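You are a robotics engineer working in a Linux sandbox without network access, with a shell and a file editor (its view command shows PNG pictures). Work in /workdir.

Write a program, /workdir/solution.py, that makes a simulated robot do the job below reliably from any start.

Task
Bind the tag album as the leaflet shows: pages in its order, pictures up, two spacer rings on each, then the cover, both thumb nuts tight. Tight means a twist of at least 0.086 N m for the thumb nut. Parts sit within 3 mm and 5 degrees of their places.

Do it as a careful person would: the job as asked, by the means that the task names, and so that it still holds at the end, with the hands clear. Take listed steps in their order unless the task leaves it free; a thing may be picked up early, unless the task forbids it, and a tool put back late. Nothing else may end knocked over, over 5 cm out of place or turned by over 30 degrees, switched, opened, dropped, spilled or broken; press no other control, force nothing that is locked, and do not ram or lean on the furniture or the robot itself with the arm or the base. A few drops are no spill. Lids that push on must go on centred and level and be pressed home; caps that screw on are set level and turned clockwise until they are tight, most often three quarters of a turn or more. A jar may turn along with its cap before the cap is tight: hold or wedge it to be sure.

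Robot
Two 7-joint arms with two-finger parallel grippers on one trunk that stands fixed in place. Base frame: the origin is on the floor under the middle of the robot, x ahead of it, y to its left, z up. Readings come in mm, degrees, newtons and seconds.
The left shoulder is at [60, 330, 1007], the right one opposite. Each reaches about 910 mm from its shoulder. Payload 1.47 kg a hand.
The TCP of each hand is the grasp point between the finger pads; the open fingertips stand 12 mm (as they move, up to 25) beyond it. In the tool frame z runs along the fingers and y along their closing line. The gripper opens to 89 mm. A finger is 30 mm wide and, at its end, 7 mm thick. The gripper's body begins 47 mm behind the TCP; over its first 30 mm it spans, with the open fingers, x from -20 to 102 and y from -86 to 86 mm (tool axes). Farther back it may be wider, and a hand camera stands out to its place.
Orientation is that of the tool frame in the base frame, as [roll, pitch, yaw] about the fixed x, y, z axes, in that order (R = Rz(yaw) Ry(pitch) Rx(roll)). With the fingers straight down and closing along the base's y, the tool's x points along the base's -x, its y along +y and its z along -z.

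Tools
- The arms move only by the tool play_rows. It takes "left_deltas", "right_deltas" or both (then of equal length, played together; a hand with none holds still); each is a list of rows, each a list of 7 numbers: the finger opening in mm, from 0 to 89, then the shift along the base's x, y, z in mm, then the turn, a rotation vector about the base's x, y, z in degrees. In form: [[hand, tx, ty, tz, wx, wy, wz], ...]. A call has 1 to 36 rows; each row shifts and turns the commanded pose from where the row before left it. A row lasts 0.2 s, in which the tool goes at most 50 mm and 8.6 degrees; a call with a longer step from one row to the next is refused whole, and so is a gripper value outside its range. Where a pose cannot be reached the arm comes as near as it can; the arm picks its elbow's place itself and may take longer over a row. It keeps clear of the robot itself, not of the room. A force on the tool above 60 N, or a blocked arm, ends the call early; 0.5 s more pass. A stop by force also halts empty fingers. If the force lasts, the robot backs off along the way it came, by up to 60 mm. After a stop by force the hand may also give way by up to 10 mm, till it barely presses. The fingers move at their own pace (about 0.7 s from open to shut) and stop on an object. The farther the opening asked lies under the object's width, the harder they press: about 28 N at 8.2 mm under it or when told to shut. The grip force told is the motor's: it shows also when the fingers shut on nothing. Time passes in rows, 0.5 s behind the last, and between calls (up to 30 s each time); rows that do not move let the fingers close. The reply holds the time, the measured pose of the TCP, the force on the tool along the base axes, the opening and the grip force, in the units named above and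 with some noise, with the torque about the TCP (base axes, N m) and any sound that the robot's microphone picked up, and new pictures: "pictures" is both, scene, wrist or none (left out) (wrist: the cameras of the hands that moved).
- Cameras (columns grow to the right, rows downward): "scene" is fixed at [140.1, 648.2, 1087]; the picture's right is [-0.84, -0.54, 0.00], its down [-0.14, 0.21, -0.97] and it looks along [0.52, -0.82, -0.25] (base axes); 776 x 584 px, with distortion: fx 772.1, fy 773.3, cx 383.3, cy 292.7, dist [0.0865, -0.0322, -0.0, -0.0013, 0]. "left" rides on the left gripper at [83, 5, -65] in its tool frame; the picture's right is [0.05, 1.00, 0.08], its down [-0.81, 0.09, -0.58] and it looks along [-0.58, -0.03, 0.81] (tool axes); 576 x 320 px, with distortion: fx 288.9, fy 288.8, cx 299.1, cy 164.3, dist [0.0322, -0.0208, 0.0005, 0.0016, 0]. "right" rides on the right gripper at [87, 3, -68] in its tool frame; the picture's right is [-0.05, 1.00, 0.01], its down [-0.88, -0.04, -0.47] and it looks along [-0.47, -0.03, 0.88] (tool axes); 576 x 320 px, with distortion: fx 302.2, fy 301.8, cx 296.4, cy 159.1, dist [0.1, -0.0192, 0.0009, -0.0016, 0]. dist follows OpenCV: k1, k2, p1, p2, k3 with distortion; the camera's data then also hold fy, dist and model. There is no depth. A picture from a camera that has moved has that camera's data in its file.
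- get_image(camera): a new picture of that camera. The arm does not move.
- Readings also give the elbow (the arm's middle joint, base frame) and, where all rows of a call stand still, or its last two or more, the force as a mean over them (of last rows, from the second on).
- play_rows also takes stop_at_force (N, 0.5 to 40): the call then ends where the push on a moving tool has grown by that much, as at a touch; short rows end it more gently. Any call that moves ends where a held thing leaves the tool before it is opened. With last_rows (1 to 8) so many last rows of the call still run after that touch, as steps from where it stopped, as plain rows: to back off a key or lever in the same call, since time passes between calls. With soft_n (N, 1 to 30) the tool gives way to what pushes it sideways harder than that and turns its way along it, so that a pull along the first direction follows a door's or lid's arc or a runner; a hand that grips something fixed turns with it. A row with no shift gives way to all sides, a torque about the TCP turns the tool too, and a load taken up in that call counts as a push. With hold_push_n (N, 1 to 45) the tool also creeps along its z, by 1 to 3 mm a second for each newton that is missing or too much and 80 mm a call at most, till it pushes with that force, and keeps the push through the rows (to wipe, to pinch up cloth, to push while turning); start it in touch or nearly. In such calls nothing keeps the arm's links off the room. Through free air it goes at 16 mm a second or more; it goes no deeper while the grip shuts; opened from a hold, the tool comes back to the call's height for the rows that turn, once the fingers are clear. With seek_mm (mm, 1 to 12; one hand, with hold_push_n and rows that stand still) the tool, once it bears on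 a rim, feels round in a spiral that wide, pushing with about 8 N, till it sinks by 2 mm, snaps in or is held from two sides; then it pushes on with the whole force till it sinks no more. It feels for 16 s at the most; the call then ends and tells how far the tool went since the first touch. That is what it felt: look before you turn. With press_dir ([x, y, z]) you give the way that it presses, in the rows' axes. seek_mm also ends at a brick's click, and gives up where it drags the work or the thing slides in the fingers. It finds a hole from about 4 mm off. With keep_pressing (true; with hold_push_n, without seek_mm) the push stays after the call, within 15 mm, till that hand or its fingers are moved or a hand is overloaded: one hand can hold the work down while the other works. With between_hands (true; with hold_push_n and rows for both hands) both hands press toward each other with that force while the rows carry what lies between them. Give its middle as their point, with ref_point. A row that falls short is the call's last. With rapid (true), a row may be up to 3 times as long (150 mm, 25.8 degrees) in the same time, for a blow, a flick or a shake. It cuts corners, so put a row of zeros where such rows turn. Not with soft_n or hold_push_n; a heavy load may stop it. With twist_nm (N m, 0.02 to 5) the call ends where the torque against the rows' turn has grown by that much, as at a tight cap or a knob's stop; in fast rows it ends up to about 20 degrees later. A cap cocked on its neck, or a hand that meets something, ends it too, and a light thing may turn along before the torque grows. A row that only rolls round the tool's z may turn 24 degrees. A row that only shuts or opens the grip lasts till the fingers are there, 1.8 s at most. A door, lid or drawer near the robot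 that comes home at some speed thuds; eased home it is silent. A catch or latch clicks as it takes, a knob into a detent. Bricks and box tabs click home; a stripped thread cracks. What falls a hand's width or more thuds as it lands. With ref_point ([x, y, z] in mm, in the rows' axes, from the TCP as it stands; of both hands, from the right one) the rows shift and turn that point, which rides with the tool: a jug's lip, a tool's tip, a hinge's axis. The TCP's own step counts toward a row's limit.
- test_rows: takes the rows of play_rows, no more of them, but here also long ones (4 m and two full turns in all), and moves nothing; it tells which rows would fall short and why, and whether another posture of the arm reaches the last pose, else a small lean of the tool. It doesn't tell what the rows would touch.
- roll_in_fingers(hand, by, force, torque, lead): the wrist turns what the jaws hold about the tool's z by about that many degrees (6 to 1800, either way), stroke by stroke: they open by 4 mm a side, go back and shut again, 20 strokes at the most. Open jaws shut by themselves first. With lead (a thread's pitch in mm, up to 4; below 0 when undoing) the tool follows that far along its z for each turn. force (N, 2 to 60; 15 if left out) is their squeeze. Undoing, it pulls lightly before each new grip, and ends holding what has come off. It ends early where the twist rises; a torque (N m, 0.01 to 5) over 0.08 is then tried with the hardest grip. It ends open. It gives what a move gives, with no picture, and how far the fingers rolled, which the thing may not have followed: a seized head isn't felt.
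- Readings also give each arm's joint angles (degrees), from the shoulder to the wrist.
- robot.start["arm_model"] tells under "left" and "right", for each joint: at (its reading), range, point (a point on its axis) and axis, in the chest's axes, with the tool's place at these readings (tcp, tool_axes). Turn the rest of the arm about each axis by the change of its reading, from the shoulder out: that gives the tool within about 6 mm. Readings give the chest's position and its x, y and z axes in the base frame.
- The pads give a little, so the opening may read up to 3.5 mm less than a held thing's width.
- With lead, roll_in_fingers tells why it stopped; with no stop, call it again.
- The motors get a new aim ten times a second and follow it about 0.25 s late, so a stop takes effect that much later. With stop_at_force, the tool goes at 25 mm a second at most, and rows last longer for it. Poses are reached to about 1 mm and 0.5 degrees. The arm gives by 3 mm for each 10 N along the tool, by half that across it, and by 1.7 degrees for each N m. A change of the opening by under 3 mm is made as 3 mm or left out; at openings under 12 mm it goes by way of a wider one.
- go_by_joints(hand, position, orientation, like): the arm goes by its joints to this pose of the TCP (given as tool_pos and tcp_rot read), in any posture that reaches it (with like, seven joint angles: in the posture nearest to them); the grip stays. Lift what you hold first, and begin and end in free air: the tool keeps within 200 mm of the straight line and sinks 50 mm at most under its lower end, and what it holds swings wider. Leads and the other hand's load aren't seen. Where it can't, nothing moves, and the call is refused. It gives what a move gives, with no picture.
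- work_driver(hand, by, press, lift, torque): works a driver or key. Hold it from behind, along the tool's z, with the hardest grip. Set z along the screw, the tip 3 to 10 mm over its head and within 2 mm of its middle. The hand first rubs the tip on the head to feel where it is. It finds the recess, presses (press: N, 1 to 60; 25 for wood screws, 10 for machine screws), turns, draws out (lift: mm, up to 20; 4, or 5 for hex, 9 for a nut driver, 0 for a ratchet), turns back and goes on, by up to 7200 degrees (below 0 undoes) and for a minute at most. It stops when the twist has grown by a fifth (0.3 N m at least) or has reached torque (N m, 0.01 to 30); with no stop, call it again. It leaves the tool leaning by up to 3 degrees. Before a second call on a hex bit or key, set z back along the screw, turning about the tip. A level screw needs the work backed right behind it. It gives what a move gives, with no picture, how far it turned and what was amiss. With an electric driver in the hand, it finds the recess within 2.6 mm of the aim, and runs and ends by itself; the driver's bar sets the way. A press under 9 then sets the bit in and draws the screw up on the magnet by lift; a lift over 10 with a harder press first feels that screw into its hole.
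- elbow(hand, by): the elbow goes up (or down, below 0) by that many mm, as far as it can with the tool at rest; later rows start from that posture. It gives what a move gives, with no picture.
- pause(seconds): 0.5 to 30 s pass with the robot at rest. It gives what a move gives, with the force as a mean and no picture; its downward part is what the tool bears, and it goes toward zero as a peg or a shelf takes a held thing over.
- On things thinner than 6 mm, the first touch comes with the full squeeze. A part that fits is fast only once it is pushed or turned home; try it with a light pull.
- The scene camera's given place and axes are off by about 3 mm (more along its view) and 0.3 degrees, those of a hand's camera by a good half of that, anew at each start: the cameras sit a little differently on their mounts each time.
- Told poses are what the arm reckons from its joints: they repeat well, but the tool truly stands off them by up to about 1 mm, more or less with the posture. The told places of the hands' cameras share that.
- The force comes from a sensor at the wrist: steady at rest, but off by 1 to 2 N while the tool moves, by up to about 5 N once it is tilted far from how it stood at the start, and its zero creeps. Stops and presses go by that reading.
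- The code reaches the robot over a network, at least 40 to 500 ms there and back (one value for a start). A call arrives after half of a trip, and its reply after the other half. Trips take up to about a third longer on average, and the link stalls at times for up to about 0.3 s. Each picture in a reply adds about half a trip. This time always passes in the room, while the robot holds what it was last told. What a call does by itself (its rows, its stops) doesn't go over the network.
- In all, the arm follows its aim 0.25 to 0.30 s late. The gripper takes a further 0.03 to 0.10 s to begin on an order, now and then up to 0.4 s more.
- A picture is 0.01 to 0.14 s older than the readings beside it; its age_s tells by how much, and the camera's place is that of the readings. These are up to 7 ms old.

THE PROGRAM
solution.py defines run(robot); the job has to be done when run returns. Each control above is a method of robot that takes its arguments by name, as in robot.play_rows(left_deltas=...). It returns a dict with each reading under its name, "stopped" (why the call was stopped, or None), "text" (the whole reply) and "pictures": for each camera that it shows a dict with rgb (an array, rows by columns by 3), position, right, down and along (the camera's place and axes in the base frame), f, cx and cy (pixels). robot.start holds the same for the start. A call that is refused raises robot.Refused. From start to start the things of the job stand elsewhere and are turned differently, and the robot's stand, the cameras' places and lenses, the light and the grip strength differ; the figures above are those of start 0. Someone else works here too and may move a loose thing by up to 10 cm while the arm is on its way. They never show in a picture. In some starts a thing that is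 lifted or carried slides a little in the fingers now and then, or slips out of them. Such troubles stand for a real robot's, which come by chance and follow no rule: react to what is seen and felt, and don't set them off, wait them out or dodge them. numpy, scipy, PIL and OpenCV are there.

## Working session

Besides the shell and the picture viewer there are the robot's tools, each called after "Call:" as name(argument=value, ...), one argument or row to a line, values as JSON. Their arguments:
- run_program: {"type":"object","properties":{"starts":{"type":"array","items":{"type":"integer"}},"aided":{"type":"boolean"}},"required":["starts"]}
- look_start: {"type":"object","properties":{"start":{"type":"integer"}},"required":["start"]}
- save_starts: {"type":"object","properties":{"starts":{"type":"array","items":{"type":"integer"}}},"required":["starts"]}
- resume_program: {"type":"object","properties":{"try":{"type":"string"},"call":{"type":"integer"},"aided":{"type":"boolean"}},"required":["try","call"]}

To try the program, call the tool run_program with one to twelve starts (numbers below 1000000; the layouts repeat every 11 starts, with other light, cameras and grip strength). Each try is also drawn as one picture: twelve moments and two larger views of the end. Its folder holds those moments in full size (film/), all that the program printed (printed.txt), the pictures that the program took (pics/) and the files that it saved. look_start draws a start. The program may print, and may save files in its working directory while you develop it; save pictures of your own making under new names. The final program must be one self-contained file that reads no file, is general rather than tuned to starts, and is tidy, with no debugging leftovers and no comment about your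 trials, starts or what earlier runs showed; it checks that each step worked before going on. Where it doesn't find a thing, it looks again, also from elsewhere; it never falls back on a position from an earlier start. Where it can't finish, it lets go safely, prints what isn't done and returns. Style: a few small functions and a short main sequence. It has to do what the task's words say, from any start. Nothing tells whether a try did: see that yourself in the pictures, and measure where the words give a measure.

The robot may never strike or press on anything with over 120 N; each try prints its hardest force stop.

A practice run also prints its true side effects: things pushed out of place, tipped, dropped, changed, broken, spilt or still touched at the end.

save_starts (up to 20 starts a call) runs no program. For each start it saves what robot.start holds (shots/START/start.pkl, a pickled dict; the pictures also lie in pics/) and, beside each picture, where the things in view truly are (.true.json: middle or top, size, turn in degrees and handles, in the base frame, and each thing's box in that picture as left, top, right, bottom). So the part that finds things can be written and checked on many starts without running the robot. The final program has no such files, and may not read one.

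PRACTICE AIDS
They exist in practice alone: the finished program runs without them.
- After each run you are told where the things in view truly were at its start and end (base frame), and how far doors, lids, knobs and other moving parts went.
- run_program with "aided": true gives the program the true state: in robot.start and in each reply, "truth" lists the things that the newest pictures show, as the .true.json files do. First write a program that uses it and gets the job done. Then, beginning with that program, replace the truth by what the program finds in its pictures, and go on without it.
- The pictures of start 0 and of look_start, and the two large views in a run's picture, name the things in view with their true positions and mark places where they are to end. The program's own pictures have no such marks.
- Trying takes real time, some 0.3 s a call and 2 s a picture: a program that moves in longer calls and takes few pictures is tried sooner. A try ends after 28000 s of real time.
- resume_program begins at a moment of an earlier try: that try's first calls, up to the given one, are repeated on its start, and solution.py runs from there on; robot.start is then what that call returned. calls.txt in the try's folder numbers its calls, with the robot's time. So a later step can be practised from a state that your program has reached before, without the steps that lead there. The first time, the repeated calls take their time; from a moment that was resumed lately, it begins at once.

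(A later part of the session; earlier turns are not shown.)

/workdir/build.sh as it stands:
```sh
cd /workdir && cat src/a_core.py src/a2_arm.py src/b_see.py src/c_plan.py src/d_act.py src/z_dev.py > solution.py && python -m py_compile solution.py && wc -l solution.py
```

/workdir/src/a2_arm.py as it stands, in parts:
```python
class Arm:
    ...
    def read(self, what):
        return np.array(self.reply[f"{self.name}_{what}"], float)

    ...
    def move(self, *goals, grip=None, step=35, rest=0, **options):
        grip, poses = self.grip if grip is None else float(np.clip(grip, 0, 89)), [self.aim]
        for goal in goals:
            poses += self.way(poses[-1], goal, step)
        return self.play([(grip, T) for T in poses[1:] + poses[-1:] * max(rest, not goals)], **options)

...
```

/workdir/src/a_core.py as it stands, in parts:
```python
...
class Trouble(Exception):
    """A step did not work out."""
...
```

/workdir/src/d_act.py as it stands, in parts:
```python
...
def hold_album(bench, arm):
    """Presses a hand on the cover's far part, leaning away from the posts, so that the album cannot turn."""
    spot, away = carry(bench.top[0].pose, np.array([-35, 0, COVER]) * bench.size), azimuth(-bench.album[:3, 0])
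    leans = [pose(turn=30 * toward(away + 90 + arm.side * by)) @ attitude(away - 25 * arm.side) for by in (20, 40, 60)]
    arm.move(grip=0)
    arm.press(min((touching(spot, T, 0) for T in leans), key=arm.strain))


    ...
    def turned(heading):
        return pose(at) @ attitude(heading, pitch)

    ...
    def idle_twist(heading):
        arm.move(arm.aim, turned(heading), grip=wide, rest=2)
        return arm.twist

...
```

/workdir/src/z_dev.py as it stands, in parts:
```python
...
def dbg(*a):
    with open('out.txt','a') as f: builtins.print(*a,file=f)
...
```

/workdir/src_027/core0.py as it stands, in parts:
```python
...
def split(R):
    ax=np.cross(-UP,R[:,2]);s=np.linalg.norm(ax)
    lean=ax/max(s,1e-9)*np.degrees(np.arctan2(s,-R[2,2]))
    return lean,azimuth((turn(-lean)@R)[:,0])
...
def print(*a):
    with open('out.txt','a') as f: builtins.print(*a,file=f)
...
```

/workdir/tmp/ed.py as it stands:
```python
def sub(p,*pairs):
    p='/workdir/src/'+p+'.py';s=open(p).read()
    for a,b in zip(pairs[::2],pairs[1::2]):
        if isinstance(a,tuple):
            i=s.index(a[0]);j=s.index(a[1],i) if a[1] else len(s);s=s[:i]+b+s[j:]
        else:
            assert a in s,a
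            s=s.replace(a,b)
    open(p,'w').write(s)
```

```bash
cd /workdir; python - <<'EOF'
import glob,re,sys
for run,last in (('027_start38',980),('027_start38',848),('027_start26',714),('027_start43',607),('027_start41',772),('027_start39',650)):
    S=[]
    for l in open(f'runs/{run}/out.txt'):
        m=re.match(r' +(\d+) (.) (\S+) t (\S+) .* p \[([^\]]*)\] F \[([^\]]*)\] (\S+) w (\S+) (\S+) J \[([^\]]*)\] ?(STOP.*)?',l)
        if m and last-6<int(m[1])<=last: print(run[4:],m[1],m[3].split('/')[-2],m[4],m[5],'F',m[6],'T',m[7],'w',m[8],m[9],'J7',m[10].split()[-1],m[11] or '')
EOF
ls runs/027_start38; grep -il "turn" runs/027_start38/*.txt runs/027_start38/*.json 2>/dev/null
```

```text
start38 975 resists 2357.5 697.7, -22.3, 833.7 F -1.6, 2.9, 4.5 T -0.03 w 17.7 23.8 J7 72 
start38 976 stroke 2359.9 697.1, -24.3, 833.8 F -1.1, -0.2, 3.7 T -0.02 w 17.2 22.2 J7 -14 
start38 977 resists 2362.7 698.0, -22.0, 833.9 F -0.9, 2.3, 4.4 T -0.03 w 17.2 25.2 J7 72 
start38 978 stroke 2365.3 697.1, -24.8, 833.6 F 1.4, 0.0, 1.1 T 0.0 w 17.7 25.9 J7 -11 STOP row 8 (left hand): the torque grew by the amount asked; the
start38 979 resists 2367.9 698.1, -22.6, 835.4 F -2.6, 3.0, -0.3 T -0.04 w 17.7 26.1 J7 72 
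start38 980 stroke 2371.6 698.5, -24.3, 836.3 F 1.1, 1.2, -0.2 T 0.0 w 17.2 24.6 J7 -12 STOP row 8 (left hand): the torque grew by the amount asked; the
start38 843 resists 2026.6 739.4, -16.5, 833.4 F -0.7, 4.6, 5.4 T -0.05 w 17.7 23.3 J7 50 
start38 844 stroke 2028.8 738.6, -20.2, 833.5 F -0.2, -1.7, 3.0 T 0.07 w 17.2 21.4 J7 -17 
start38 845 resists 2031.4 739.6, -16.3, 833.7 F -0.1, 3.8, 5.5 T -0.06 w 17.2 26.7 J7 50 
start38 846 stroke 2033.9 738.8, -20.3, 833.6 F 1.7, 0.0, -0.1 T 0.02 w 17.2 26.7 J7 -13 STOP row 6 (left hand): the torque grew by the amount asked; the
start38 847 resists 2036.3 739.6, -16.8, 835.7 F 0.3, 3.3, 0.3 T -0.05 w 17.2 26.6 J7 50 
start38 848 stroke 2037.8 740.3, -18.2, 835.3 F -0.9, 1.8, 0.4 T -0.02 w 17.2 26.8 J7 33 STOP row 4 (left hand): the torque grew by the amount asked; the
start26 709 resists 1550.7 711.5, -10.1, 818.8 F -0.1, -3.2, 1.7 T 0.05 w 16.8 23.8 J7 73 
start26 710 stroke 1553.9 711.8, -9.5, 818.0 F -1.3, 1.5, 0.0 T 0.22 w 16.8 23.1 J7 -25 
start26 711 resists 1556.5 711.6, -10.0, 818.5 F -1.2, -2.4, 0.3 T 0.03 w 16.4 24.2 J7 73 
start26 712 stroke 1558.7 710.5, -9.6, 818.0 F -1.9, -1.1, 0.2 T 0.06 w 16.8 24.8 J7 22 STOP row 7 (left hand): the torque grew by the amount asked; the
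start26 713 resists 1562.0 712.3, -9.2, 817.8 F -0.4, -1.7, 0.2 T 0.04 w 16.8 27.0 J7 73 
start26 714 stroke 1564.3 712.6, -9.5, 818.3 F -0.6, -1.4, 0.2 T 0.09 w 16.8 28.1 J7 20 STOP row 7 (left hand): the torque grew by the amount asked; the
start43 602 resists 1258.8 740.3, 153.9, 824.8 F -2.9, 2.1, 1.9 T -0.01 w 17.2 25.7 J7 73 
start43 603 stroke 1261.4 740.3, 151.8, 825.0 F 0.5, -1.5, 0.3 T -0.01 w 17.2 25.5 J7 -37 
start43 604 resists 1264.2 741.3, 154.7, 825.5 F -0.8, 3.1, 1.5 T 0.01 w 16.8 26.5 J7 73 
start43 605 stroke 1265.5 741.6, 153.5, 825.1 F 0.0, 2.2, 0.8 T -0.09 w 17.2 27.4 J7 52 STOP row 4 (left hand): the torque grew by the amount asked; the
start43 606 resists 1267.5 740.1, 153.4, 826.0 F -0.7, 1.4, 0.5 T 0.01 w 17.2 28.0 J7 73 
start43 607 stroke 1268.8 740.6, 153.1, 826.0 F 0.7, 0.9, 0.3 T -0.08 w 17.2 27.9 J7 51 STOP row 4 (left hand): the torque grew by the amount asked; the
start41 767 resists 2003.9 692.6, 167.8, 835.9 F 0.9, 2.1, 2.1 T -0.09 w 17.6 21.5 J7 79 
start41 768 stroke 2006.9 691.8, 166.9, 835.7 F 0.8, 2.4, 0.7 T 0.13 w 17.2 20.2 J7 -34 
start41 769 resists 2011.0 692.0, 166.6, 835.5 F -1.6, -1.9, 2.3 T -0.06 w 17.2 21.3 J7 79 
start41 770 stroke 2012.5 692.4, 167.2, 835.3 F 1.1, -0.9, 0.6 T -0.07 w 17.2 21.9 J7 72 STOP row 3 (left hand): the torque grew by the amount asked; the
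start41 771 resists 2014.8 692.2, 167.0, 835.4 F 1.6, 0.0, 0.7 T -0.06 w 17.2 19.9 J7 79 
start41 772 stroke 2016.2 692.7, 167.4, 835.4 F 2.2, 0.3, 0.8 T -0.05 w 17.2 21.2 J7 72 STOP row 3 (left hand): the torque grew by the amount asked; the
start39 645 resists 1486.1 715.8, 45.0, 832.0 F 2.9, 2.0, 0.6 T 0.01 w 16.7 24.4 J7 73 
start39 646 stroke 1488.8 715.1, 42.9, 831.8 F 2.2, -1.4, 0.7 T 0.02 w 16.7 24.6 J7 -38 
start39 647 resists 1491.8 716.0, 45.1, 832.1 F 1.1, 2.6, 1.1 T 0.01 w 16.7 28.2 J7 73 
start39 648 stroke 1494.2 715.5, 43.0, 831.8 F 3.4, 1.5, 1.0 T -0.03 w 16.7 27.5 J7 -4 STOP row 9 (left hand): the torque grew by the amount asked; the
start39 649 resists 1496.7 715.9, 44.7, 833.7 F 2.0, 1.7, 2.5 T 0.03 w 16.7 25.9 J7 73 
start39 650 stroke 1498.3 716.4, 43.7, 833.8 F 1.0, 1.0, 1.9 T 0.03 w 16.7 25.6 J7 43 STOP row 5 (left hand): the torque grew by the amount asked; the
calls.txt
film
film.png
fits.pkl
out.txt
pics
printed.txt
solution.py
views.pkl
runs/027_start38/out.txt
```

```bash
cd /workdir/tmp; python - <<'EOF'
from ed import sub
sub('d_act','''    hold_album(bench, next(other for other in bench.arms if other is not arm))
''','''    def measure(tag):
        h, R = headings[len(headings) // 2], []
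        def note():
            R.append(np.r_[arm.twist * 100, arm.read("wrist_force")].round(1))
        idle_twist(h + 10); note()
        arm.move(grip=shut, rest=2); note()
        arm.move(turned(h)); note()
        arm.move(turned(h - 10)); note()
        arm.move(grip=wide, rest=2); note()
        dbg('MEASURE', tag, *R)

    hold_album(bench, next(other for other in bench.arms if other is not arm))
''','''    idle = max(idle_twist''','''    measure('loose')
    idle = max(idle_twist''','''        raise Trouble("the nut does not get tight")
''','''        raise Trouble("the nut does not get tight")
    measure('tight')
''')
sub('z_dev','QUICK=True','QUICK=False')
EOF
cd ..; sh build.sh
```

```text
1480 solution.py
```

Call:
run_program(
  starts=[201,202,203,204,205,206,207,208,209,210,211,212],
)

```text
start 201: the program ran to its end; ended at 1845 s after 786 calls; force stops 0; side effects: none; picture: runs/031_start201/film.png
truly, at the start (base frame, mm): blue page middle [601.0, 383.0, 760.0], turned 113.0 degrees; spacer ring middle [614.0, 54.0, 764.0], turned 71.0 degrees; spacer ring middle [620.0, 93.0, 764.0], turned -107.0 degrees; orange page middle [677.0, 420.0, 760.0], turned -61.0 degrees; spacer ring middle [625.0, 133.0, 764.0], turned -117.0 degrees; spacer ring middle [633.0, 173.0, 764.0], turned 82.0 degrees; purple page middle [706.0, -220.0, 760.0], turned 103.0 degrees; spacer ring middle [568.0, 20.0, 764.0], turned -110.0 degrees; spacer ring middle [572.0, 61.0, 764.0], turned -113.0 degrees; yellow page middle [795.0, -200.0, 760.0], turned -92.0 degrees; spacer ring middle [578.0, 100.0, 764.0], turned 90.0 degrees; spacer ring middle [585.0, 140.0, 764.0], turned 83.0 degrees; red page middle [751.0, 445.0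, 760.0], turned -65.0 degrees; spacer ring middle [593.0, 180.0, 764.0], turned -80.0 degrees; spacer ring middle [599.0, 220.0, 764.0], turned -108.0 degrees; front cover middle [885.0, -201.0, 759.0], turned -92.0 degrees
truly, at the end (base frame, mm): blue page middle [740.0, 101.0, 770.0], turned -81.0 degrees; orange page middle [740.0, 100.0, 777.0], turned -81.0 degrees; spacer ring middle [710.0, 164.0, 771.0], turned -113.0 degrees; purple page middle [741.0, 101.0, 785.0], turned -81.0 degrees; spacer ring middle [710.0, 165.0, 801.0], turned -120.0 degrees; yellow page middle [741.0, 101.0, 792.0], turned -80.0 degrees; spacer ring middle [710.0, 164.0, 793.0], turned 86.0 degrees; red page middle [741.0, 100.0, 800.0], turned -80.0 degrees; spacer ring middle [710.0, 164.0, 786.0], turned -87.0 degrees; spacer ring middle [710.0, 165.0, 779.0], turned -9.0 degrees; front cover middle [739.0, 100.0, 806.0], turned -82.0 degrees; thumb nut middle [749.0, 170.0, 816.0], turned 170.0 degrees; thumb nut middle [710.0, 164.0, 817.0], turned -62.0 degrees; page rest middle [690.0, 405.0, 751.0], turned -65.0 degrees
The album is bound.

start 202: the program ran to its end; ended at 1657 s after 732 calls; force stops 0; side effects: none; picture: runs/031_start202/film.png
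truly, at the start (base frame, mm): blue page middle [761.0, 217.0, 745.0], turned -83.0 degrees; spacer ring middle [609.0, -104.0, 749.0], turned -108.0 degrees; spacer ring middle [618.0, -67.0, 749.0], turned 96.0 degrees; orange page middle [605.0, -278.0, 745.0], turned 92.0 degrees; spacer ring middle [626.0, -29.0, 749.0], turned -108.0 degrees; spacer ring middle [634.0, 7.0, 749.0], turned 90.0 degrees; purple page middle [690.0, -305.0, 745.0], turned 93.0 degrees; spacer ring middle [558.0, -132.0, 749.0], turned 89.0 degrees; spacer ring middle [567.0, -94.0, 749.0], turned -111.0 degrees; yellow page middle [665.0, 236.0, 745.0], turned 100.0 degrees; spacer ring middle [576.0, -57.0, 749.0], turned -90.0 degrees; spacer ring middle [584.0, -19.0, 749.0], turned -84.0 degrees; red page middle [580.0, 261.0, 745.0], turned 87.0 degrees; spacer ring middle [594.0, 18.0, 749.0], turned -97.0 degrees; spacer ring middle [602.0, 56.0, 749.0], turned 67.0 degrees; front cover middle [786.0, -364.0, 744.0], turned -125.0 degrees
truly, at the end (base frame, mm): blue page middle [732.0, -70.0, 751.0], turned -89.0 degrees; spacer ring middle [712.0, -8.0, 759.0], turned -164.0 degrees; orange page middle [732.0, -71.0, 758.0], turned -88.0 degrees; spacer ring middle [712.0, -8.0, 752.0], turned -149.0 degrees; purple page middle [732.0, -70.0, 765.0], turned -88.0 degrees; spacer ring middle [713.0, -8.0, 779.0], turned 43.0 degrees; yellow page middle [732.0, -70.0, 771.0], turned -89.0 degrees; spacer ring middle [713.0, -8.0, 773.0], turned -4.0 degrees; red page middle [733.0, -70.0, 778.0], turned -88.0 degrees; spacer ring middle [713.0, -8.0, 766.0], turned -150.0 degrees; front cover middle [732.0, -70.0, 784.0], turned -89.0 degrees; thumb nut middle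 [712.0, -8.0, 794.0], turned -114.0 degrees; thumb nut middle [748.0, -7.0, 794.0], turned 24.0 degrees; page rest middle [686.0, -311.0, 736.0], turned -106.0 degrees; page rest middle [668.0, 233.0, 736.0], turned -102.0 degrees
The album is bound.

start 203: the program ran to its end; ended at 3119 s after 1400 calls; force stops 0; side effects: none; picture: runs/031_start203/film.png
truly, at the start (base frame, mm): blue page middle [562.0, -367.0, 758.0], turned 70.0 degrees; spacer ring middle [617.0, -138.0, 762.0], turned 84.0 degrees; spacer ring middle [619.0, -96.0, 762.0], turned -100.0 degrees; orange page middle [817.0, 201.0, 758.0], turned 82.0 degrees; spacer ring middle [619.0, -51.0, 762.0], turned 103.0 degrees; spacer ring middle [620.0, -10.0, 762.0], turned 73.0 degrees; purple page middle [753.0, -387.0, 758.0], turned 70.0 degrees; spacer ring middle [575.0, -180.0, 762.0], turned -85.0 degrees; spacer ring middle [575.0, -137.0, 762.0], turned 94.0 degrees; yellow page middle [716.0, 188.0, 758.0], turned 99.0 degrees; spacer ring middle [577.0, -93.0, 762.0], turned -102.0 degrees; spacer ring middle [579.0, -51.0, 762.0], turned 99.0 degrees; red page middle [621.0, 184.0, 758.0], turned 97.0 degrees; spacer ring middle [581.0, -9.0, 762.0], turned -82.0 degrees; spacer ring middle [581.0, 35.0, 762.0], turned -100.0 degrees; front cover middle [658.0, -397.0, 757.0], turned -106.0 degrees
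truly, at the end (base frame, mm): blue page middle [707.0, -103.0, 767.0], turned -63.0 degrees; spacer ring middle [659.0, -54.0, 766.0], turned 105.0 degrees; orange page middle [706.0, -103.0, 774.0], turned -62.0 degrees; spacer ring middle [660.0, -54.0, 759.0], turned 138.0 degrees; purple page middle [705.0, -102.0, 781.0], turned -62.0 degrees; spacer ring middle [656.0, -52.0, 787.0], turned -129.0 degrees; yellow page middle [705.0, -101.0, 788.0], turned -62.0 degrees; spacer ring middle [658.0, -54.0, 773.0], turned -133.0 degrees; red page middle [705.0, -101.0, 795.0], turned -61.0 degrees; spacer ring middle [657.0, -53.0, 780.0], turned -89.0 degrees; front cover middle [702.0, -101.0, 801.0], turned -63.0 degrees; thumb nut middle [610.0, 150.0, 750.0], turned 59.0 degrees; thumb nut middle [686.0, -35.0, 807.0], turned 138.0 degrees; page rest middle [655.0, -399.0, 748.0], turned -98.0 degrees; page rest middle [717.0, 182.0, 748.0], turned -81.0 degrees
Trouble: the nut is not in the hand
Trouble: the nut is not in the hand
Trouble: the nut is not in the hand
Trouble: the nut is not in the hand
Trouble: the nut does not meet its post
Trouble: the nut does not meet its post
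Trouble: the nut does not meet its post
Trouble: the nut does not meet its post
Trouble: the nut does not meet its post
Trouble: a nut does not stay upright
Not done: nut

start 204: the program ran to its end; ended at 1457 s after 671 calls; force stops 0; side effects: none; picture: runs/031_start204/film.png
truly, at the start (base frame, mm): blue page middle [687.0, 297.0, 760.0], turned 42.0 degrees; spacer ring middle [614.0, -126.0, 762.0], turned 67.0 degrees; spacer ring middle [623.0, -87.0, 762.0], turned -95.0 degrees; orange page middle [680.0, -339.0, 760.0], turned 99.0 degrees; spacer ring middle [632.0, -47.0, 762.0], turned -99.0 degrees; spacer ring middle [641.0, -6.0, 762.0], turned 76.0 degrees; purple page middle [614.0, 337.0, 760.0], turned -128.0 degrees; spacer ring middle [563.0, -158.0, 762.0], turned -97.0 degrees; spacer ring middle [573.0, -117.0, 762.0], turned 93.0 degrees; yellow page middle [767.0, 252.0, 760.0], turned -122.0 degrees; spacer ring middle [582.0, -78.0, 762.0], turned 68.0 degrees; spacer ring middle [591.0, -37.0, 762.0], turned -120.0 degrees; red page middle [593.0, -311.0, 760.0], turned -92.0 degrees; spacer ring middle [600.0, 3.0, 762.0], turned 59.0 degrees; spacer ring middle [608.0, 43.0, 762.0], turned 82.0 degrees; front cover middle [756.0, -391.0, 759.0], turned -105.0 degrees
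truly, at the end (base frame, mm): blue page middle [733.0, -18.0, 765.0], turned -91.0 degrees; orange page middle [733.0, -19.0, 771.0], turned -91.0 degrees; purple page middle [734.0, -18.0, 778.0], turned -91.0 degrees; yellow page middle [733.0, -18.0, 785.0], turned -91.0 degrees; red page middle [734.0, -19.0, 792.0], turned -90.0 degrees; front cover middle [732.0, -18.0, 798.0], turned -92.0 degrees; thumb nut middle [752.0, 44.0, 808.0], turned 39.0 degrees; thumb nut middle [716.0, 44.0, 808.0], turned 153.0 degrees; page rest middle [681.0, -339.0, 750.0], turned -102.0 degrees; page rest middle [682.0, 290.0, 750.0], turned -120.0 degrees
The album is bound.

start 205: the program ran to its end; ended at 1681 s after 737 calls; force stops 0; side effects: none; picture: runs/031_start205/film.png
truly, at the start (base frame, mm): blue page middle [657.0, -167.0, 757.0], turned 81.0 degrees; spacer ring middle [587.0, 50.0, 760.0], turned 80.0 degrees; spacer ring middle [593.0, 88.0, 760.0], turned 88.0 degrees; orange page middle [748.0, 365.0, 757.0], turned 78.0 degrees; spacer ring middle [598.0, 127.0, 760.0], turned 75.0 degrees; spacer ring middle [601.0, 165.0, 760.0], turned 87.0 degrees; purple page middle [656.0, 369.0, 757.0], turned 84.0 degrees; spacer ring middle [541.0, 17.0, 760.0], turned 79.0 degrees; spacer ring middle [545.0, 55.0, 760.0], turned -84.0 degrees; yellow page middle [573.0, 369.0, 757.0], turned 78.0 degrees; spacer ring middle [550.0, 93.0, 760.0], turned -81.0 degrees; spacer ring middle [556.0, 133.0, 760.0], turned 78.0 degrees; red page middle [574.0, -160.0, 757.0], turned 79.0 degrees; spacer ring middle [561.0, 171.0, 760.0], turned -99.0 degrees; spacer ring middle [566.0, 210.0, 760.0], turned 80.0 degrees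; front cover middle [736.0, -173.0, 756.0], turned -110.0 degrees
truly, at the end (base frame, mm): blue page middle [722.0, 82.0, 762.0], turned -91.0 degrees; spacer ring middle [704.0, 146.0, 770.0], turned -150.0 degrees; spacer ring middle [705.0, 146.0, 763.0], turned 86.0 degrees; orange page middle [722.0, 82.0, 769.0], turned -91.0 degrees; purple page middle [723.0, 82.0, 776.0], turned -91.0 degrees; spacer ring middle [704.0, 146.0, 791.0], turned 82.0 degrees; yellow page middle [723.0, 82.0, 783.0], turned -90.0 degrees; spacer ring middle [704.0, 146.0, 784.0], turned 37.0 degrees; spacer ring middle [705.0, 147.0, 777.0], turned 76.0 degrees; red page middle [722.0, 82.0, 790.0], turned -90.0 degrees; front cover middle [721.0, 83.0, 796.0], turned -92.0 degrees; thumb nut middle [705.0, 146.0, 806.0], turned 62.0 degrees; thumb nut middle [741.0, 145.0, 805.0], turned 75.0 degrees; page rest middle [660.0, 362.0, 748.0], turned -89.0 degrees; page rest middle [660.0, -174.0, 748.0], turned -94.0 degrees
The album is bound.

start 206: the program ran to its end; ended at 1745 s after 719 calls; force stops 0; side effects: none; picture: runs/031_start206/film.png
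truly, at the start (base frame, mm): blue page middle [672.0, -186.0, 761.0], turned -76.0 degrees; spacer ring middle [598.0, -13.0, 766.0], turned 98.0 degrees; spacer ring middle [594.0, 22.0, 766.0], turned -93.0 degrees; orange page middle [673.0, 367.0, 761.0], turned 88.0 degrees; spacer ring middle [589.0, 60.0, 766.0], turned 113.0 degrees; spacer ring middle [584.0, 97.0, 766.0], turned 117.0 degrees; purple page middle [548.0, 388.0, 761.0], turned 102.0 degrees; spacer ring middle [558.0, -57.0, 766.0], turned 90.0 degrees; spacer ring middle [554.0, -19.0, 766.0], turned 108.0 degrees; yellow page middle [583.0, -224.0, 761.0], turned 109.0 degrees; spacer ring middle [548.0, 16.0, 766.0], turned 76.0 degrees; spacer ring middle [544.0, 55.0, 766.0], turned -71.0 degrees; red page middle [761.0, 375.0, 761.0], turned -96.0 degrees; spacer ring middle [539.0, 92.0, 766.0], turned -69.0 degrees; spacer ring middle [534.0, 129.0, 766.0], turned 91.0 degrees; front cover middle [792.0, -162.0, 760.0], turned 91.0 degrees
truly, at the end (base frame, mm): blue page middle [718.0, 105.0, 767.0], turned -84.0 degrees; spacer ring middle [692.0, 166.0, 775.0], turned 99.0 degrees; orange page middle [717.0, 104.0, 774.0], turned -83.0 degrees; purple page middle [718.0, 104.0, 781.0], turned -83.0 degrees; yellow page middle [717.0, 104.0, 789.0], turned -84.0 degrees; red page middle [718.0, 104.0, 796.0], turned -83.0 degrees; spacer ring middle [691.0, 166.0, 783.0], turned -65.0 degrees; front cover middle [717.0, 104.0, 802.0], turned -84.0 degrees; thumb nut middle [729.0, 170.0, 812.0], turned 28.0 degrees; thumb nut middle [692.0, 166.0, 812.0], turned 161.0 degrees; page rest middle [657.0, 365.0, 752.0], turned -102.0 degrees; page rest middle [699.0, -193.0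, 752.0], turned -73.0 degrees
The album is bound.

start 207: the program ran to its end; ended at 1766 s after 814 calls; force stops 0; side effects: none; picture: runs/031_start207/film.png
truly, at the start (base frame, mm): blue page middle [652.0, -453.0, 762.0], turned -124.0 degrees; spacer ring middle [617.0, -238.0, 766.0], turned 96.0 degrees; spacer ring middle [611.0, -198.0, 766.0], turned 108.0 degrees; orange page middle [672.0, 105.0, 762.0], turned 91.0 degrees; spacer ring middle [605.0, -159.0, 766.0], turned 112.0 degrees; spacer ring middle [598.0, -119.0, 766.0], turned -76.0 degrees; purple page middle [844.0, 114.0, 762.0], turned -74.0 degrees; spacer ring middle [580.0, -284.0, 766.0], turned 100.0 degrees; spacer ring middle [574.0, -245.0, 766.0], turned 90.0 degrees; yellow page middle [570.0, -430.0, 762.0], turned 52.0 degrees; spacer ring middle [567.0, -205.0, 766.0], turned -89.0 degrees; spacer ring middle [561.0, -166.0, 766.0], turned -58.0 degrees; red page middle [758.0, 112.0, 762.0], turned -77.0 degrees; spacer ring middle [555.0, -127.0, 766.0], turned 86.0 degrees; spacer ring middle [548.0, -88.0, 766.0], turned -83.0 degrees; front cover middle [725.0, -497.0, 761.0], turned -114.0 degrees
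truly, at the end (base frame, mm): blue page middle [702.0, -136.0, 767.0], turned -95.0 degrees; orange page middle [702.0, -135.0, 773.0], turned -95.0 degrees; purple page middle [703.0, -135.0, 780.0], turned -95.0 degrees; spacer ring middle [690.0, -73.0, 781.0], turned 108.0 degrees; yellow page middle [702.0, -136.0, 787.0], turned -94.0 degrees; spacer ring middle [689.0, -73.0, 788.0], turned -65.0 degrees; red page middle [703.0, -135.0, 794.0], turned -94.0 degrees; front cover middle [702.0, -135.0, 799.0], turned -96.0 degrees; thumb nut middle [725.0, -76.0, 809.0], turned -106.0 degrees; thumb nut middle [690.0, -73.0, 809.0], turned 104.0 degrees; page rest middle [649.0, -455.0, 753.0], turned -107.0 degrees; peg board middle [586.0, -180.0, 757.0], turned -81.0 degrees
Trouble: something is in the way beside the nut
Trouble: the front cover is not in the hand
The album is bound.

start 208: the program ran to its end; ended at 1570 s after 698 calls; force stops 0; side effects: none; picture: runs/031_start208/film.png
truly, at the start (base frame, mm): blue page middle [589.0, 358.0, 750.0], turned 121.0 degrees; spacer ring middle [654.0, -15.0, 754.0], turned -92.0 degrees; spacer ring middle [647.0, 27.0, 754.0], turned 120.0 degrees; orange page middle [748.0, -181.0, 750.0], turned 108.0 degrees; spacer ring middle [639.0, 69.0, 754.0], turned -57.0 degrees; spacer ring middle [632.0, 112.0, 754.0], turned 88.0 degrees; purple page middle [753.0, 419.0, 750.0], turned 103.0 degrees; spacer ring middle [616.0, -65.0, 754.0], turned -84.0 degrees; spacer ring middle [609.0, -23.0, 754.0], turned 80.0 degrees; yellow page middle [653.0, -195.0, 750.0], turned 102.0 degrees; spacer ring middle [602.0, 20.0, 754.0], turned -73.0 degrees; spacer ring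 middle [595.0, 62.0, 754.0], turned 91.0 degrees; red page middle [667.0, 386.0, 750.0], turned 110.0 degrees; spacer ring middle [587.0, 105.0, 754.0], turned -68.0 degrees; spacer ring middle [580.0, 147.0, 754.0], turned 97.0 degrees; front cover middle [836.0, -137.0, 749.0], turned -64.0 degrees
truly, at the end (base frame, mm): blue page middle [728.0, 88.0, 756.0], turned -84.0 degrees; orange page middle [728.0, 88.0, 763.0], turned -84.0 degrees; purple page middle [728.0, 87.0, 770.0], turned -84.0 degrees; yellow page middle [727.0, 87.0, 777.0], turned -84.0 degrees; red page middle [728.0, 87.0, 784.0], turned -84.0 degrees; front cover middle [728.0, 88.0, 790.0], turned -84.0 degrees; thumb nut middle [739.0, 153.0, 800.0], turned 146.0 degrees; thumb nut middle [702.0, 149.0, 800.0], turned 59.0 degrees; page rest middle [672.0, 383.0, 741.0], turned -71.0 degrees; page rest middle [737.0, -197.0, 741.0], turned -85.0 degrees
The album is bound.

start 209: the program ran to its end; ended at 1575 s after 781 calls; force stops 0; side effects: none; picture: runs/031_start209/film.png
truly, at the start (base frame, mm): blue page middle [751.0, 69.0, 758.0], turned 53.0 degrees; spacer ring middle [580.0, -154.0, 761.0], turned 109.0 degrees; spacer ring middle [582.0, -116.0, 761.0], turned -96.0 degrees; orange page middle [632.0, -461.0, 758.0], turned 87.0 degrees; spacer ring middle [583.0, -76.0, 761.0], turned 71.0 degrees; spacer ring middle [585.0, -37.0, 761.0], turned -75.0 degrees; purple page middle [726.0, -460.0, 758.0], turned -86.0 degrees; spacer ring middle [535.0, -193.0, 761.0], turned 76.0 degrees; spacer ring middle [537.0, -154.0, 761.0], turned 96.0 degrees; yellow page middle [677.0, 128.0, 758.0], turned 39.0 degrees; spacer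 ring middle [538.0, -114.0, 761.0], turned -86.0 degrees; spacer ring middle [540.0, -74.0, 761.0], turned 106.0 degrees; red page middle [616.0, 174.0, 758.0], turned 41.0 degrees; spacer ring middle [541.0, -35.0, 761.0], turned -104.0 degrees; spacer ring middle [542.0, 3.0, 761.0], turned 94.0 degrees; front cover middle [808.0, -458.0, 757.0], turned -90.0 degrees
truly, at the end (base frame, mm): blue page middle [711.0, -156.0, 763.0], turned -96.0 degrees; orange page middle [710.0, -157.0, 770.0], turned -97.0 degrees; purple page middle [711.0, -157.0, 777.0], turned -96.0 degrees; yellow page middle [712.0, -157.0, 784.0], turned -95.0 degrees; red page middle [713.0, -157.0, 791.0], turned -95.0 degrees; front cover middle [711.0, -156.0, 797.0], turned -97.0 degrees; thumb nut middle [700.0, -92.0, 807.0], turned 58.0 degrees; thumb nut middle [736.0, -96.0, 807.0], turned -119.0 degrees; page rest middle [716.0, -467.0, 749.0], turned -88.0 degrees
The album is bound.

start 210: the program ran to its end; ended at 1581 s after 662 calls; force stops 0; side effects: none; picture: runs/031_start210/film.png
truly, at the start (base frame, mm): blue page middle [576.0, 296.0, 753.0], turned 97.0 degrees; spacer ring middle [636.0, -55.0, 756.0], turned 117.0 degrees; spacer ring middle [629.0, -15.0, 756.0], turned -49.0 degrees; orange page middle [576.0, -280.0, 753.0], turned -84.0 degrees; spacer ring middle [621.0, 23.0, 756.0], turned -89.0 degrees; spacer ring middle [614.0, 61.0, 756.0], turned -88.0 degrees; purple page middle [674.0, 313.0, 753.0], turned 90.0 degrees; spacer ring middle [601.0, -104.0, 756.0], turned 119.0 degrees; spacer ring middle [594.0, -63.0, 756.0], turned 92.0 degrees; yellow page middle [755.0, 315.0, 753.0], turned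 88.0 degrees; spacer ring middle [584.0, -25.0, 756.0], turned 125.0 degrees; spacer ring middle [577.0, 13.0, 756.0], turned 111.0 degrees; red page middle [668.0, -309.0, 753.0], turned -76.0 degrees; spacer ring middle [570.0, 53.0, 756.0], turned 92.0 degrees; spacer ring middle [563.0, 91.0, 756.0], turned -74.0 degrees; front cover middle [757.0, -290.0, 752.0], turned -84.0 degrees
truly, at the end (base frame, mm): blue page middle [722.0, 32.0, 762.0], turned -89.0 degrees; orange page middle [722.0, 32.0, 769.0], turned -89.0 degrees; purple page middle [723.0, 32.0, 776.0], turned -89.0 degrees; yellow page middle [723.0, 32.0, 784.0], turned -89.0 degrees; red page middle [723.0, 32.0, 791.0], turned -89.0 degrees; front cover middle [722.0, 32.0, 797.0], turned -90.0 degrees; thumb nut middle [740.0, 98.0, 808.0], turned 135.0 degrees; thumb nut middle [702.0, 98.0, 808.0], turned 132.0 degrees; page rest middle [664.0, 298.0, 743.0], turned -87.0 degrees; page rest middle [669.0, -292.0, 743.0], turned -87.0 degrees
Trouble: the nut is not on the posts
The album is bound.

start 211: the program ran to its end; ended at 1654 s after 752 calls; force stops 0; side effects: none; picture: runs/031_start211/film.png
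truly, at the start (base frame, mm): blue page middle [687.0, 324.0, 749.0], turned -71.0 degrees; spacer ring middle [620.0, 33.0, 753.0], turned 89.0 degrees; spacer ring middle [628.0, 72.0, 753.0], turned 83.0 degrees; orange page middle [655.0, -257.0, 749.0], turned -93.0 degrees; spacer ring middle [636.0, 112.0, 753.0], turned -86.0 degrees; spacer ring middle [645.0, 151.0, 753.0], turned 60.0 degrees; purple page middle [775.0, 360.0, 749.0], turned 108.0 degrees; spacer ring middle [565.0, 4.0, 753.0], turned 92.0 degrees; spacer ring middle [573.0, 43.0, 753.0], turned -82.0 degrees; yellow page middle [866.0, 392.0, 749.0], turned 128.0 degrees; spacer ring middle [582.0, 82.0, 753.0], turned -101.0 degrees; spacer ring middle [590.0, 122.0, 753.0], turned 60.0 degrees; red page middle [553.0, -246.0, 749.0], turned 72.0 degrees; spacer ring middle [599.0, 161.0, 753.0], turned 84.0 degrees; spacer ring middle [607.0, 201.0, 753.0], turned 63.0 degrees; front cover middle [752.0, -251.0, 748.0], turned -83.0 degrees
truly, at the end (base frame, mm): blue page middle [737.0, 46.0, 753.0], turned -93.0 degrees; orange page middle [736.0, 46.0, 759.0], turned -93.0 degrees; purple page middle [736.0, 47.0, 766.0], turned -93.0 degrees; yellow page middle [737.0, 47.0, 772.0], turned -93.0 degrees; red page middle [736.0, 46.0, 779.0], turned -94.0 degrees; front cover middle [736.0, 46.0, 784.0], turned -95.0 degrees; thumb nut middle [757.0, 104.0, 793.0], turned 174.0 degrees; thumb nut middle [723.0, 106.0, 793.0], turned 104.0 degrees; page rest middle [653.0, -262.0, 739.0], turned -94.0 degrees; page rest middle [779.0, 351.0, 739.0], turned -71.0 degrees
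The album is bound.

start 212: the program ran to its end; ended at 1886 s after 763 calls; force stops 0; side effects: none; picture: runs/031_start212/film.png
truly, at the start (base frame, mm): blue page middle [601.0, 383.0, 760.0], turned 113.0 degrees; spacer ring middle [614.0, 54.0, 764.0], turned 71.0 degrees; spacer ring middle [620.0, 93.0, 764.0], turned -107.0 degrees; orange page middle [677.0, 420.0, 760.0], turned -61.0 degrees; spacer ring middle [625.0, 133.0, 764.0], turned -117.0 degrees; spacer ring middle [634.0, 173.0, 764.0], turned 82.0 degrees; purple page middle [706.0, -220.0, 760.0], turned 103.0 degrees; spacer ring middle [568.0, 20.0, 764.0], turned -110.0 degrees; spacer ring middle [572.0, 61.0, 764.0], turned -113.0 degrees; yellow page middle [795.0, -200.0, 760.0], turned -92.0 degrees; spacer ring middle [578.0, 100.0, 764.0], turned 90.0 degrees; spacer ring middle [584.0, 139.0, 764.0], turned 83.0 degrees; red page middle [751.0, 445.0, 760.0], turned -65.0 degrees; spacer ring middle [593.0, 180.0, 764.0], turned -80.0 degrees; spacer ring middle [599.0, 220.0, 764.0], turned -108.0 degrees; front cover middle [885.0, -201.0, 759.0], turned -92.0 degrees
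truly, at the end (base frame, mm): blue page middle [740.0, 101.0, 770.0], turned -81.0 degrees; orange page middle [740.0, 101.0, 777.0], turned -81.0 degrees; purple page middle [739.0, 101.0, 785.0], turned -80.0 degrees; yellow page middle [740.0, 101.0, 792.0], turned -80.0 degrees; red page middle [740.0, 101.0, 800.0], turned -80.0 degrees; front cover middle [739.0, 101.0, 806.0], turned -81.0 degrees; thumb nut middle [709.0, 164.0, 817.0], turned -16.0 degrees; thumb nut middle [748.0, 171.0, 816.0], turned -158.0 degrees; page rest middle [690.0, 405.0, 751.0], turned -65.0 degrees
The album is bound.
```

```bash
cd /workdir; python - <<'EOF'
import glob,re
import numpy as np
for f in sorted(glob.glob('runs/031*/out.txt')):
    o=[]
    for l in open(f):
        if l.startswith('MEASURE'):
            R=np.array([list(map(float,x.split())) for x in re.findall(r'\[(.*?)\]',l)])
            base=(R[0,0]+R[4,0])/2
            o.append(l.split()[1][0]+' '+' '.join(f'{x:3.0f}' for x in R[1:4,0]-base)+f' ({R[4,0]-R[0,0]:.0f})')
        if l.startswith('TIGHT'): print(f.split('/')[1][9:],' | '.join(o),'|',l[6:70].strip());o=[]
EOF
grep -n "TROUBLE\|^TIGHT\|BOUND nut\|BOUND front\|NUTMOVE\|THREAD nut" runs/031_start203/out.txt | cut -c1-110 | head -60
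```

```text
201 l   0   3   2 (2) | t   0  12  12 (-1) | 26:0.08@44 27:0.08@43 28
201 l  -3   3   1 (0) | t   0  10  14 (-3) | 25:0.08@50 26:0.11@18 27
202 l   0   4   4 (3) | t  -0  24  16 (-3) | 34:0.14@63 35:0.14@22 36
202 l  -1   1   2 (0) | t   0  25  20 (0) | 25:0.10@90 26:0.07@47 27
203 l   0   4   4 (1) | 2
203 l  -2   2   0 (3) | 1
203 l   2   4   2 (1) | 2
203 l   2   2  -0 (-1) | 31
203 l   2   0   0 (-1) | t  -0   8   2 (-1) | 7:0.07@59 8:0.13@15 9
204 l   2   4  -2 (-1) | t   4  22  18 (-3) | 4:0.10@90 26:0.08@39 27:0.05@7 28
204 l   0   4   4 (-3) | t   2  14  16 (-3) | 4:0.04@12 12:0.04@12 25:0.04@49 26:0.05@5 27
205 l  -2   2   4 (1) | t   2  22  24 (-1) | 16:0.15@6 29:0.10@20 30:0.12@11 31
205 l  -2   2   4 (1) | t   0  19  23 (0) | 32:0.12@50 33:0.12@7 34
206 l  -2   6   4 (-1) | t   2  22  26 (-1) | 24:0.09@40 25:0.11@8 26
206 l   0   3   4 (-2) | t  -1  24  24 (0) | 1:0.06@29 24:0.05@39 25:0.04@8 26
207 l  -0   2  -2 (-3) | t  -1   6   7 (-2) | 31:0.12@39 32:0.15@37 33
207 l   1   0   0 (2) | t   1  26  22 (-2) | 26:0.11@34 27:0.10@2 28
208 l   1   7   6 (2) | t  -2  18  18 (1) | 28:0.08@18 29:0.10@8 30
208 l  -1   2   3 (-2) | t   0  23   0 (0) | 10:0.13@13 27:0.09@85 28:0.08@9 29
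209 l  -2  -1   0 (0) | t  -2  16   8 (1) | 34:0.11@12 35:0.14@15 36
209 l   2   0   0 (-3) | t   0  18  13 (2) | 31:0.09@60 32:0.09@17 33
210 l   0  -1   1 (0) | t   0   8   4 (0) | 23:0.13@24 24:0.09@25 25
210 l   1   0   0 (0) | t   1  -1   0 (-2) | 21:0.08@99 22:0.08@3 23
211 l   0   0   2 (0) | t  -1   6   4 (0) | 24:0.10@25 25:0.08@26 26
211 l   0   1   0 (0) | t   0  12  16 (-1) | 23:0.10@55 24:0.09@11 25
212 l   0   6   6 (1) | t   1  17  15 (0) | 26:0.07@46 27:0.08@4 28
212 l   0   0   8 (1) | t   0  14  18 (-1) | 12:0.09@51 26:0.09@12 27:0.09@11 28
43:NUTMOVE 0
383:NUTMOVE relay
981:BOUND front cover [-0.05 -0.51 -1.22] [-0.08 -0.08 -0.14]
1015:THREAD nut (4.5, 0, 0) 4.7
1020:THREAD nut 0 4.8
1025:THREAD nut [1.1 0.  0. ] 4.9
1030:THREAD nut [0.55 0.95 0.  ] 2.8
1070:TIGHT 2
1071:TROUBLE the nut is not in the hand 
1160:TIGHT 1
1161:TROUBLE the nut is not in the hand 
1258:TIGHT 2
1259:TROUBLE the nut is not in the hand 
1410:TIGHT 31
1411:TROUBLE the nut is not in the hand 
1534:TIGHT 7:0.07@59 8:0.13@15 9
1541:BOUND nut [-1.49  1.43 -0.87] [-0. -0. -0.]
1588:THREAD nut (4.5, 0, 0) -3.0
1589:TROUBLE the nut does not meet its post 
1694:THREAD nut (4.5, 0, 0) -2.8
1695:TROUBLE the nut does not meet its post 
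1792:THREAD nut (4.5, 0, 0) -2.6
1793:TROUBLE the nut does not meet its post 
1892:THREAD nut (4.5, 0, 0) -2.6
1893:TROUBLE the nut does not meet its post 
1992:THREAD nut (4.5, 0, 0) -2.8
1993:TROUBLE the nut does not meet its post 
2059:NUTMOVE 0
2089:NUTMOVE 0
2115:NUTMOVE 0
2141:NUTMOVE 0
2171:NUTMOVE 0
2195:NUTMOVE 0
2225:NUTMOVE 0
2248:TROUBLE a nut does not stay upright 
```

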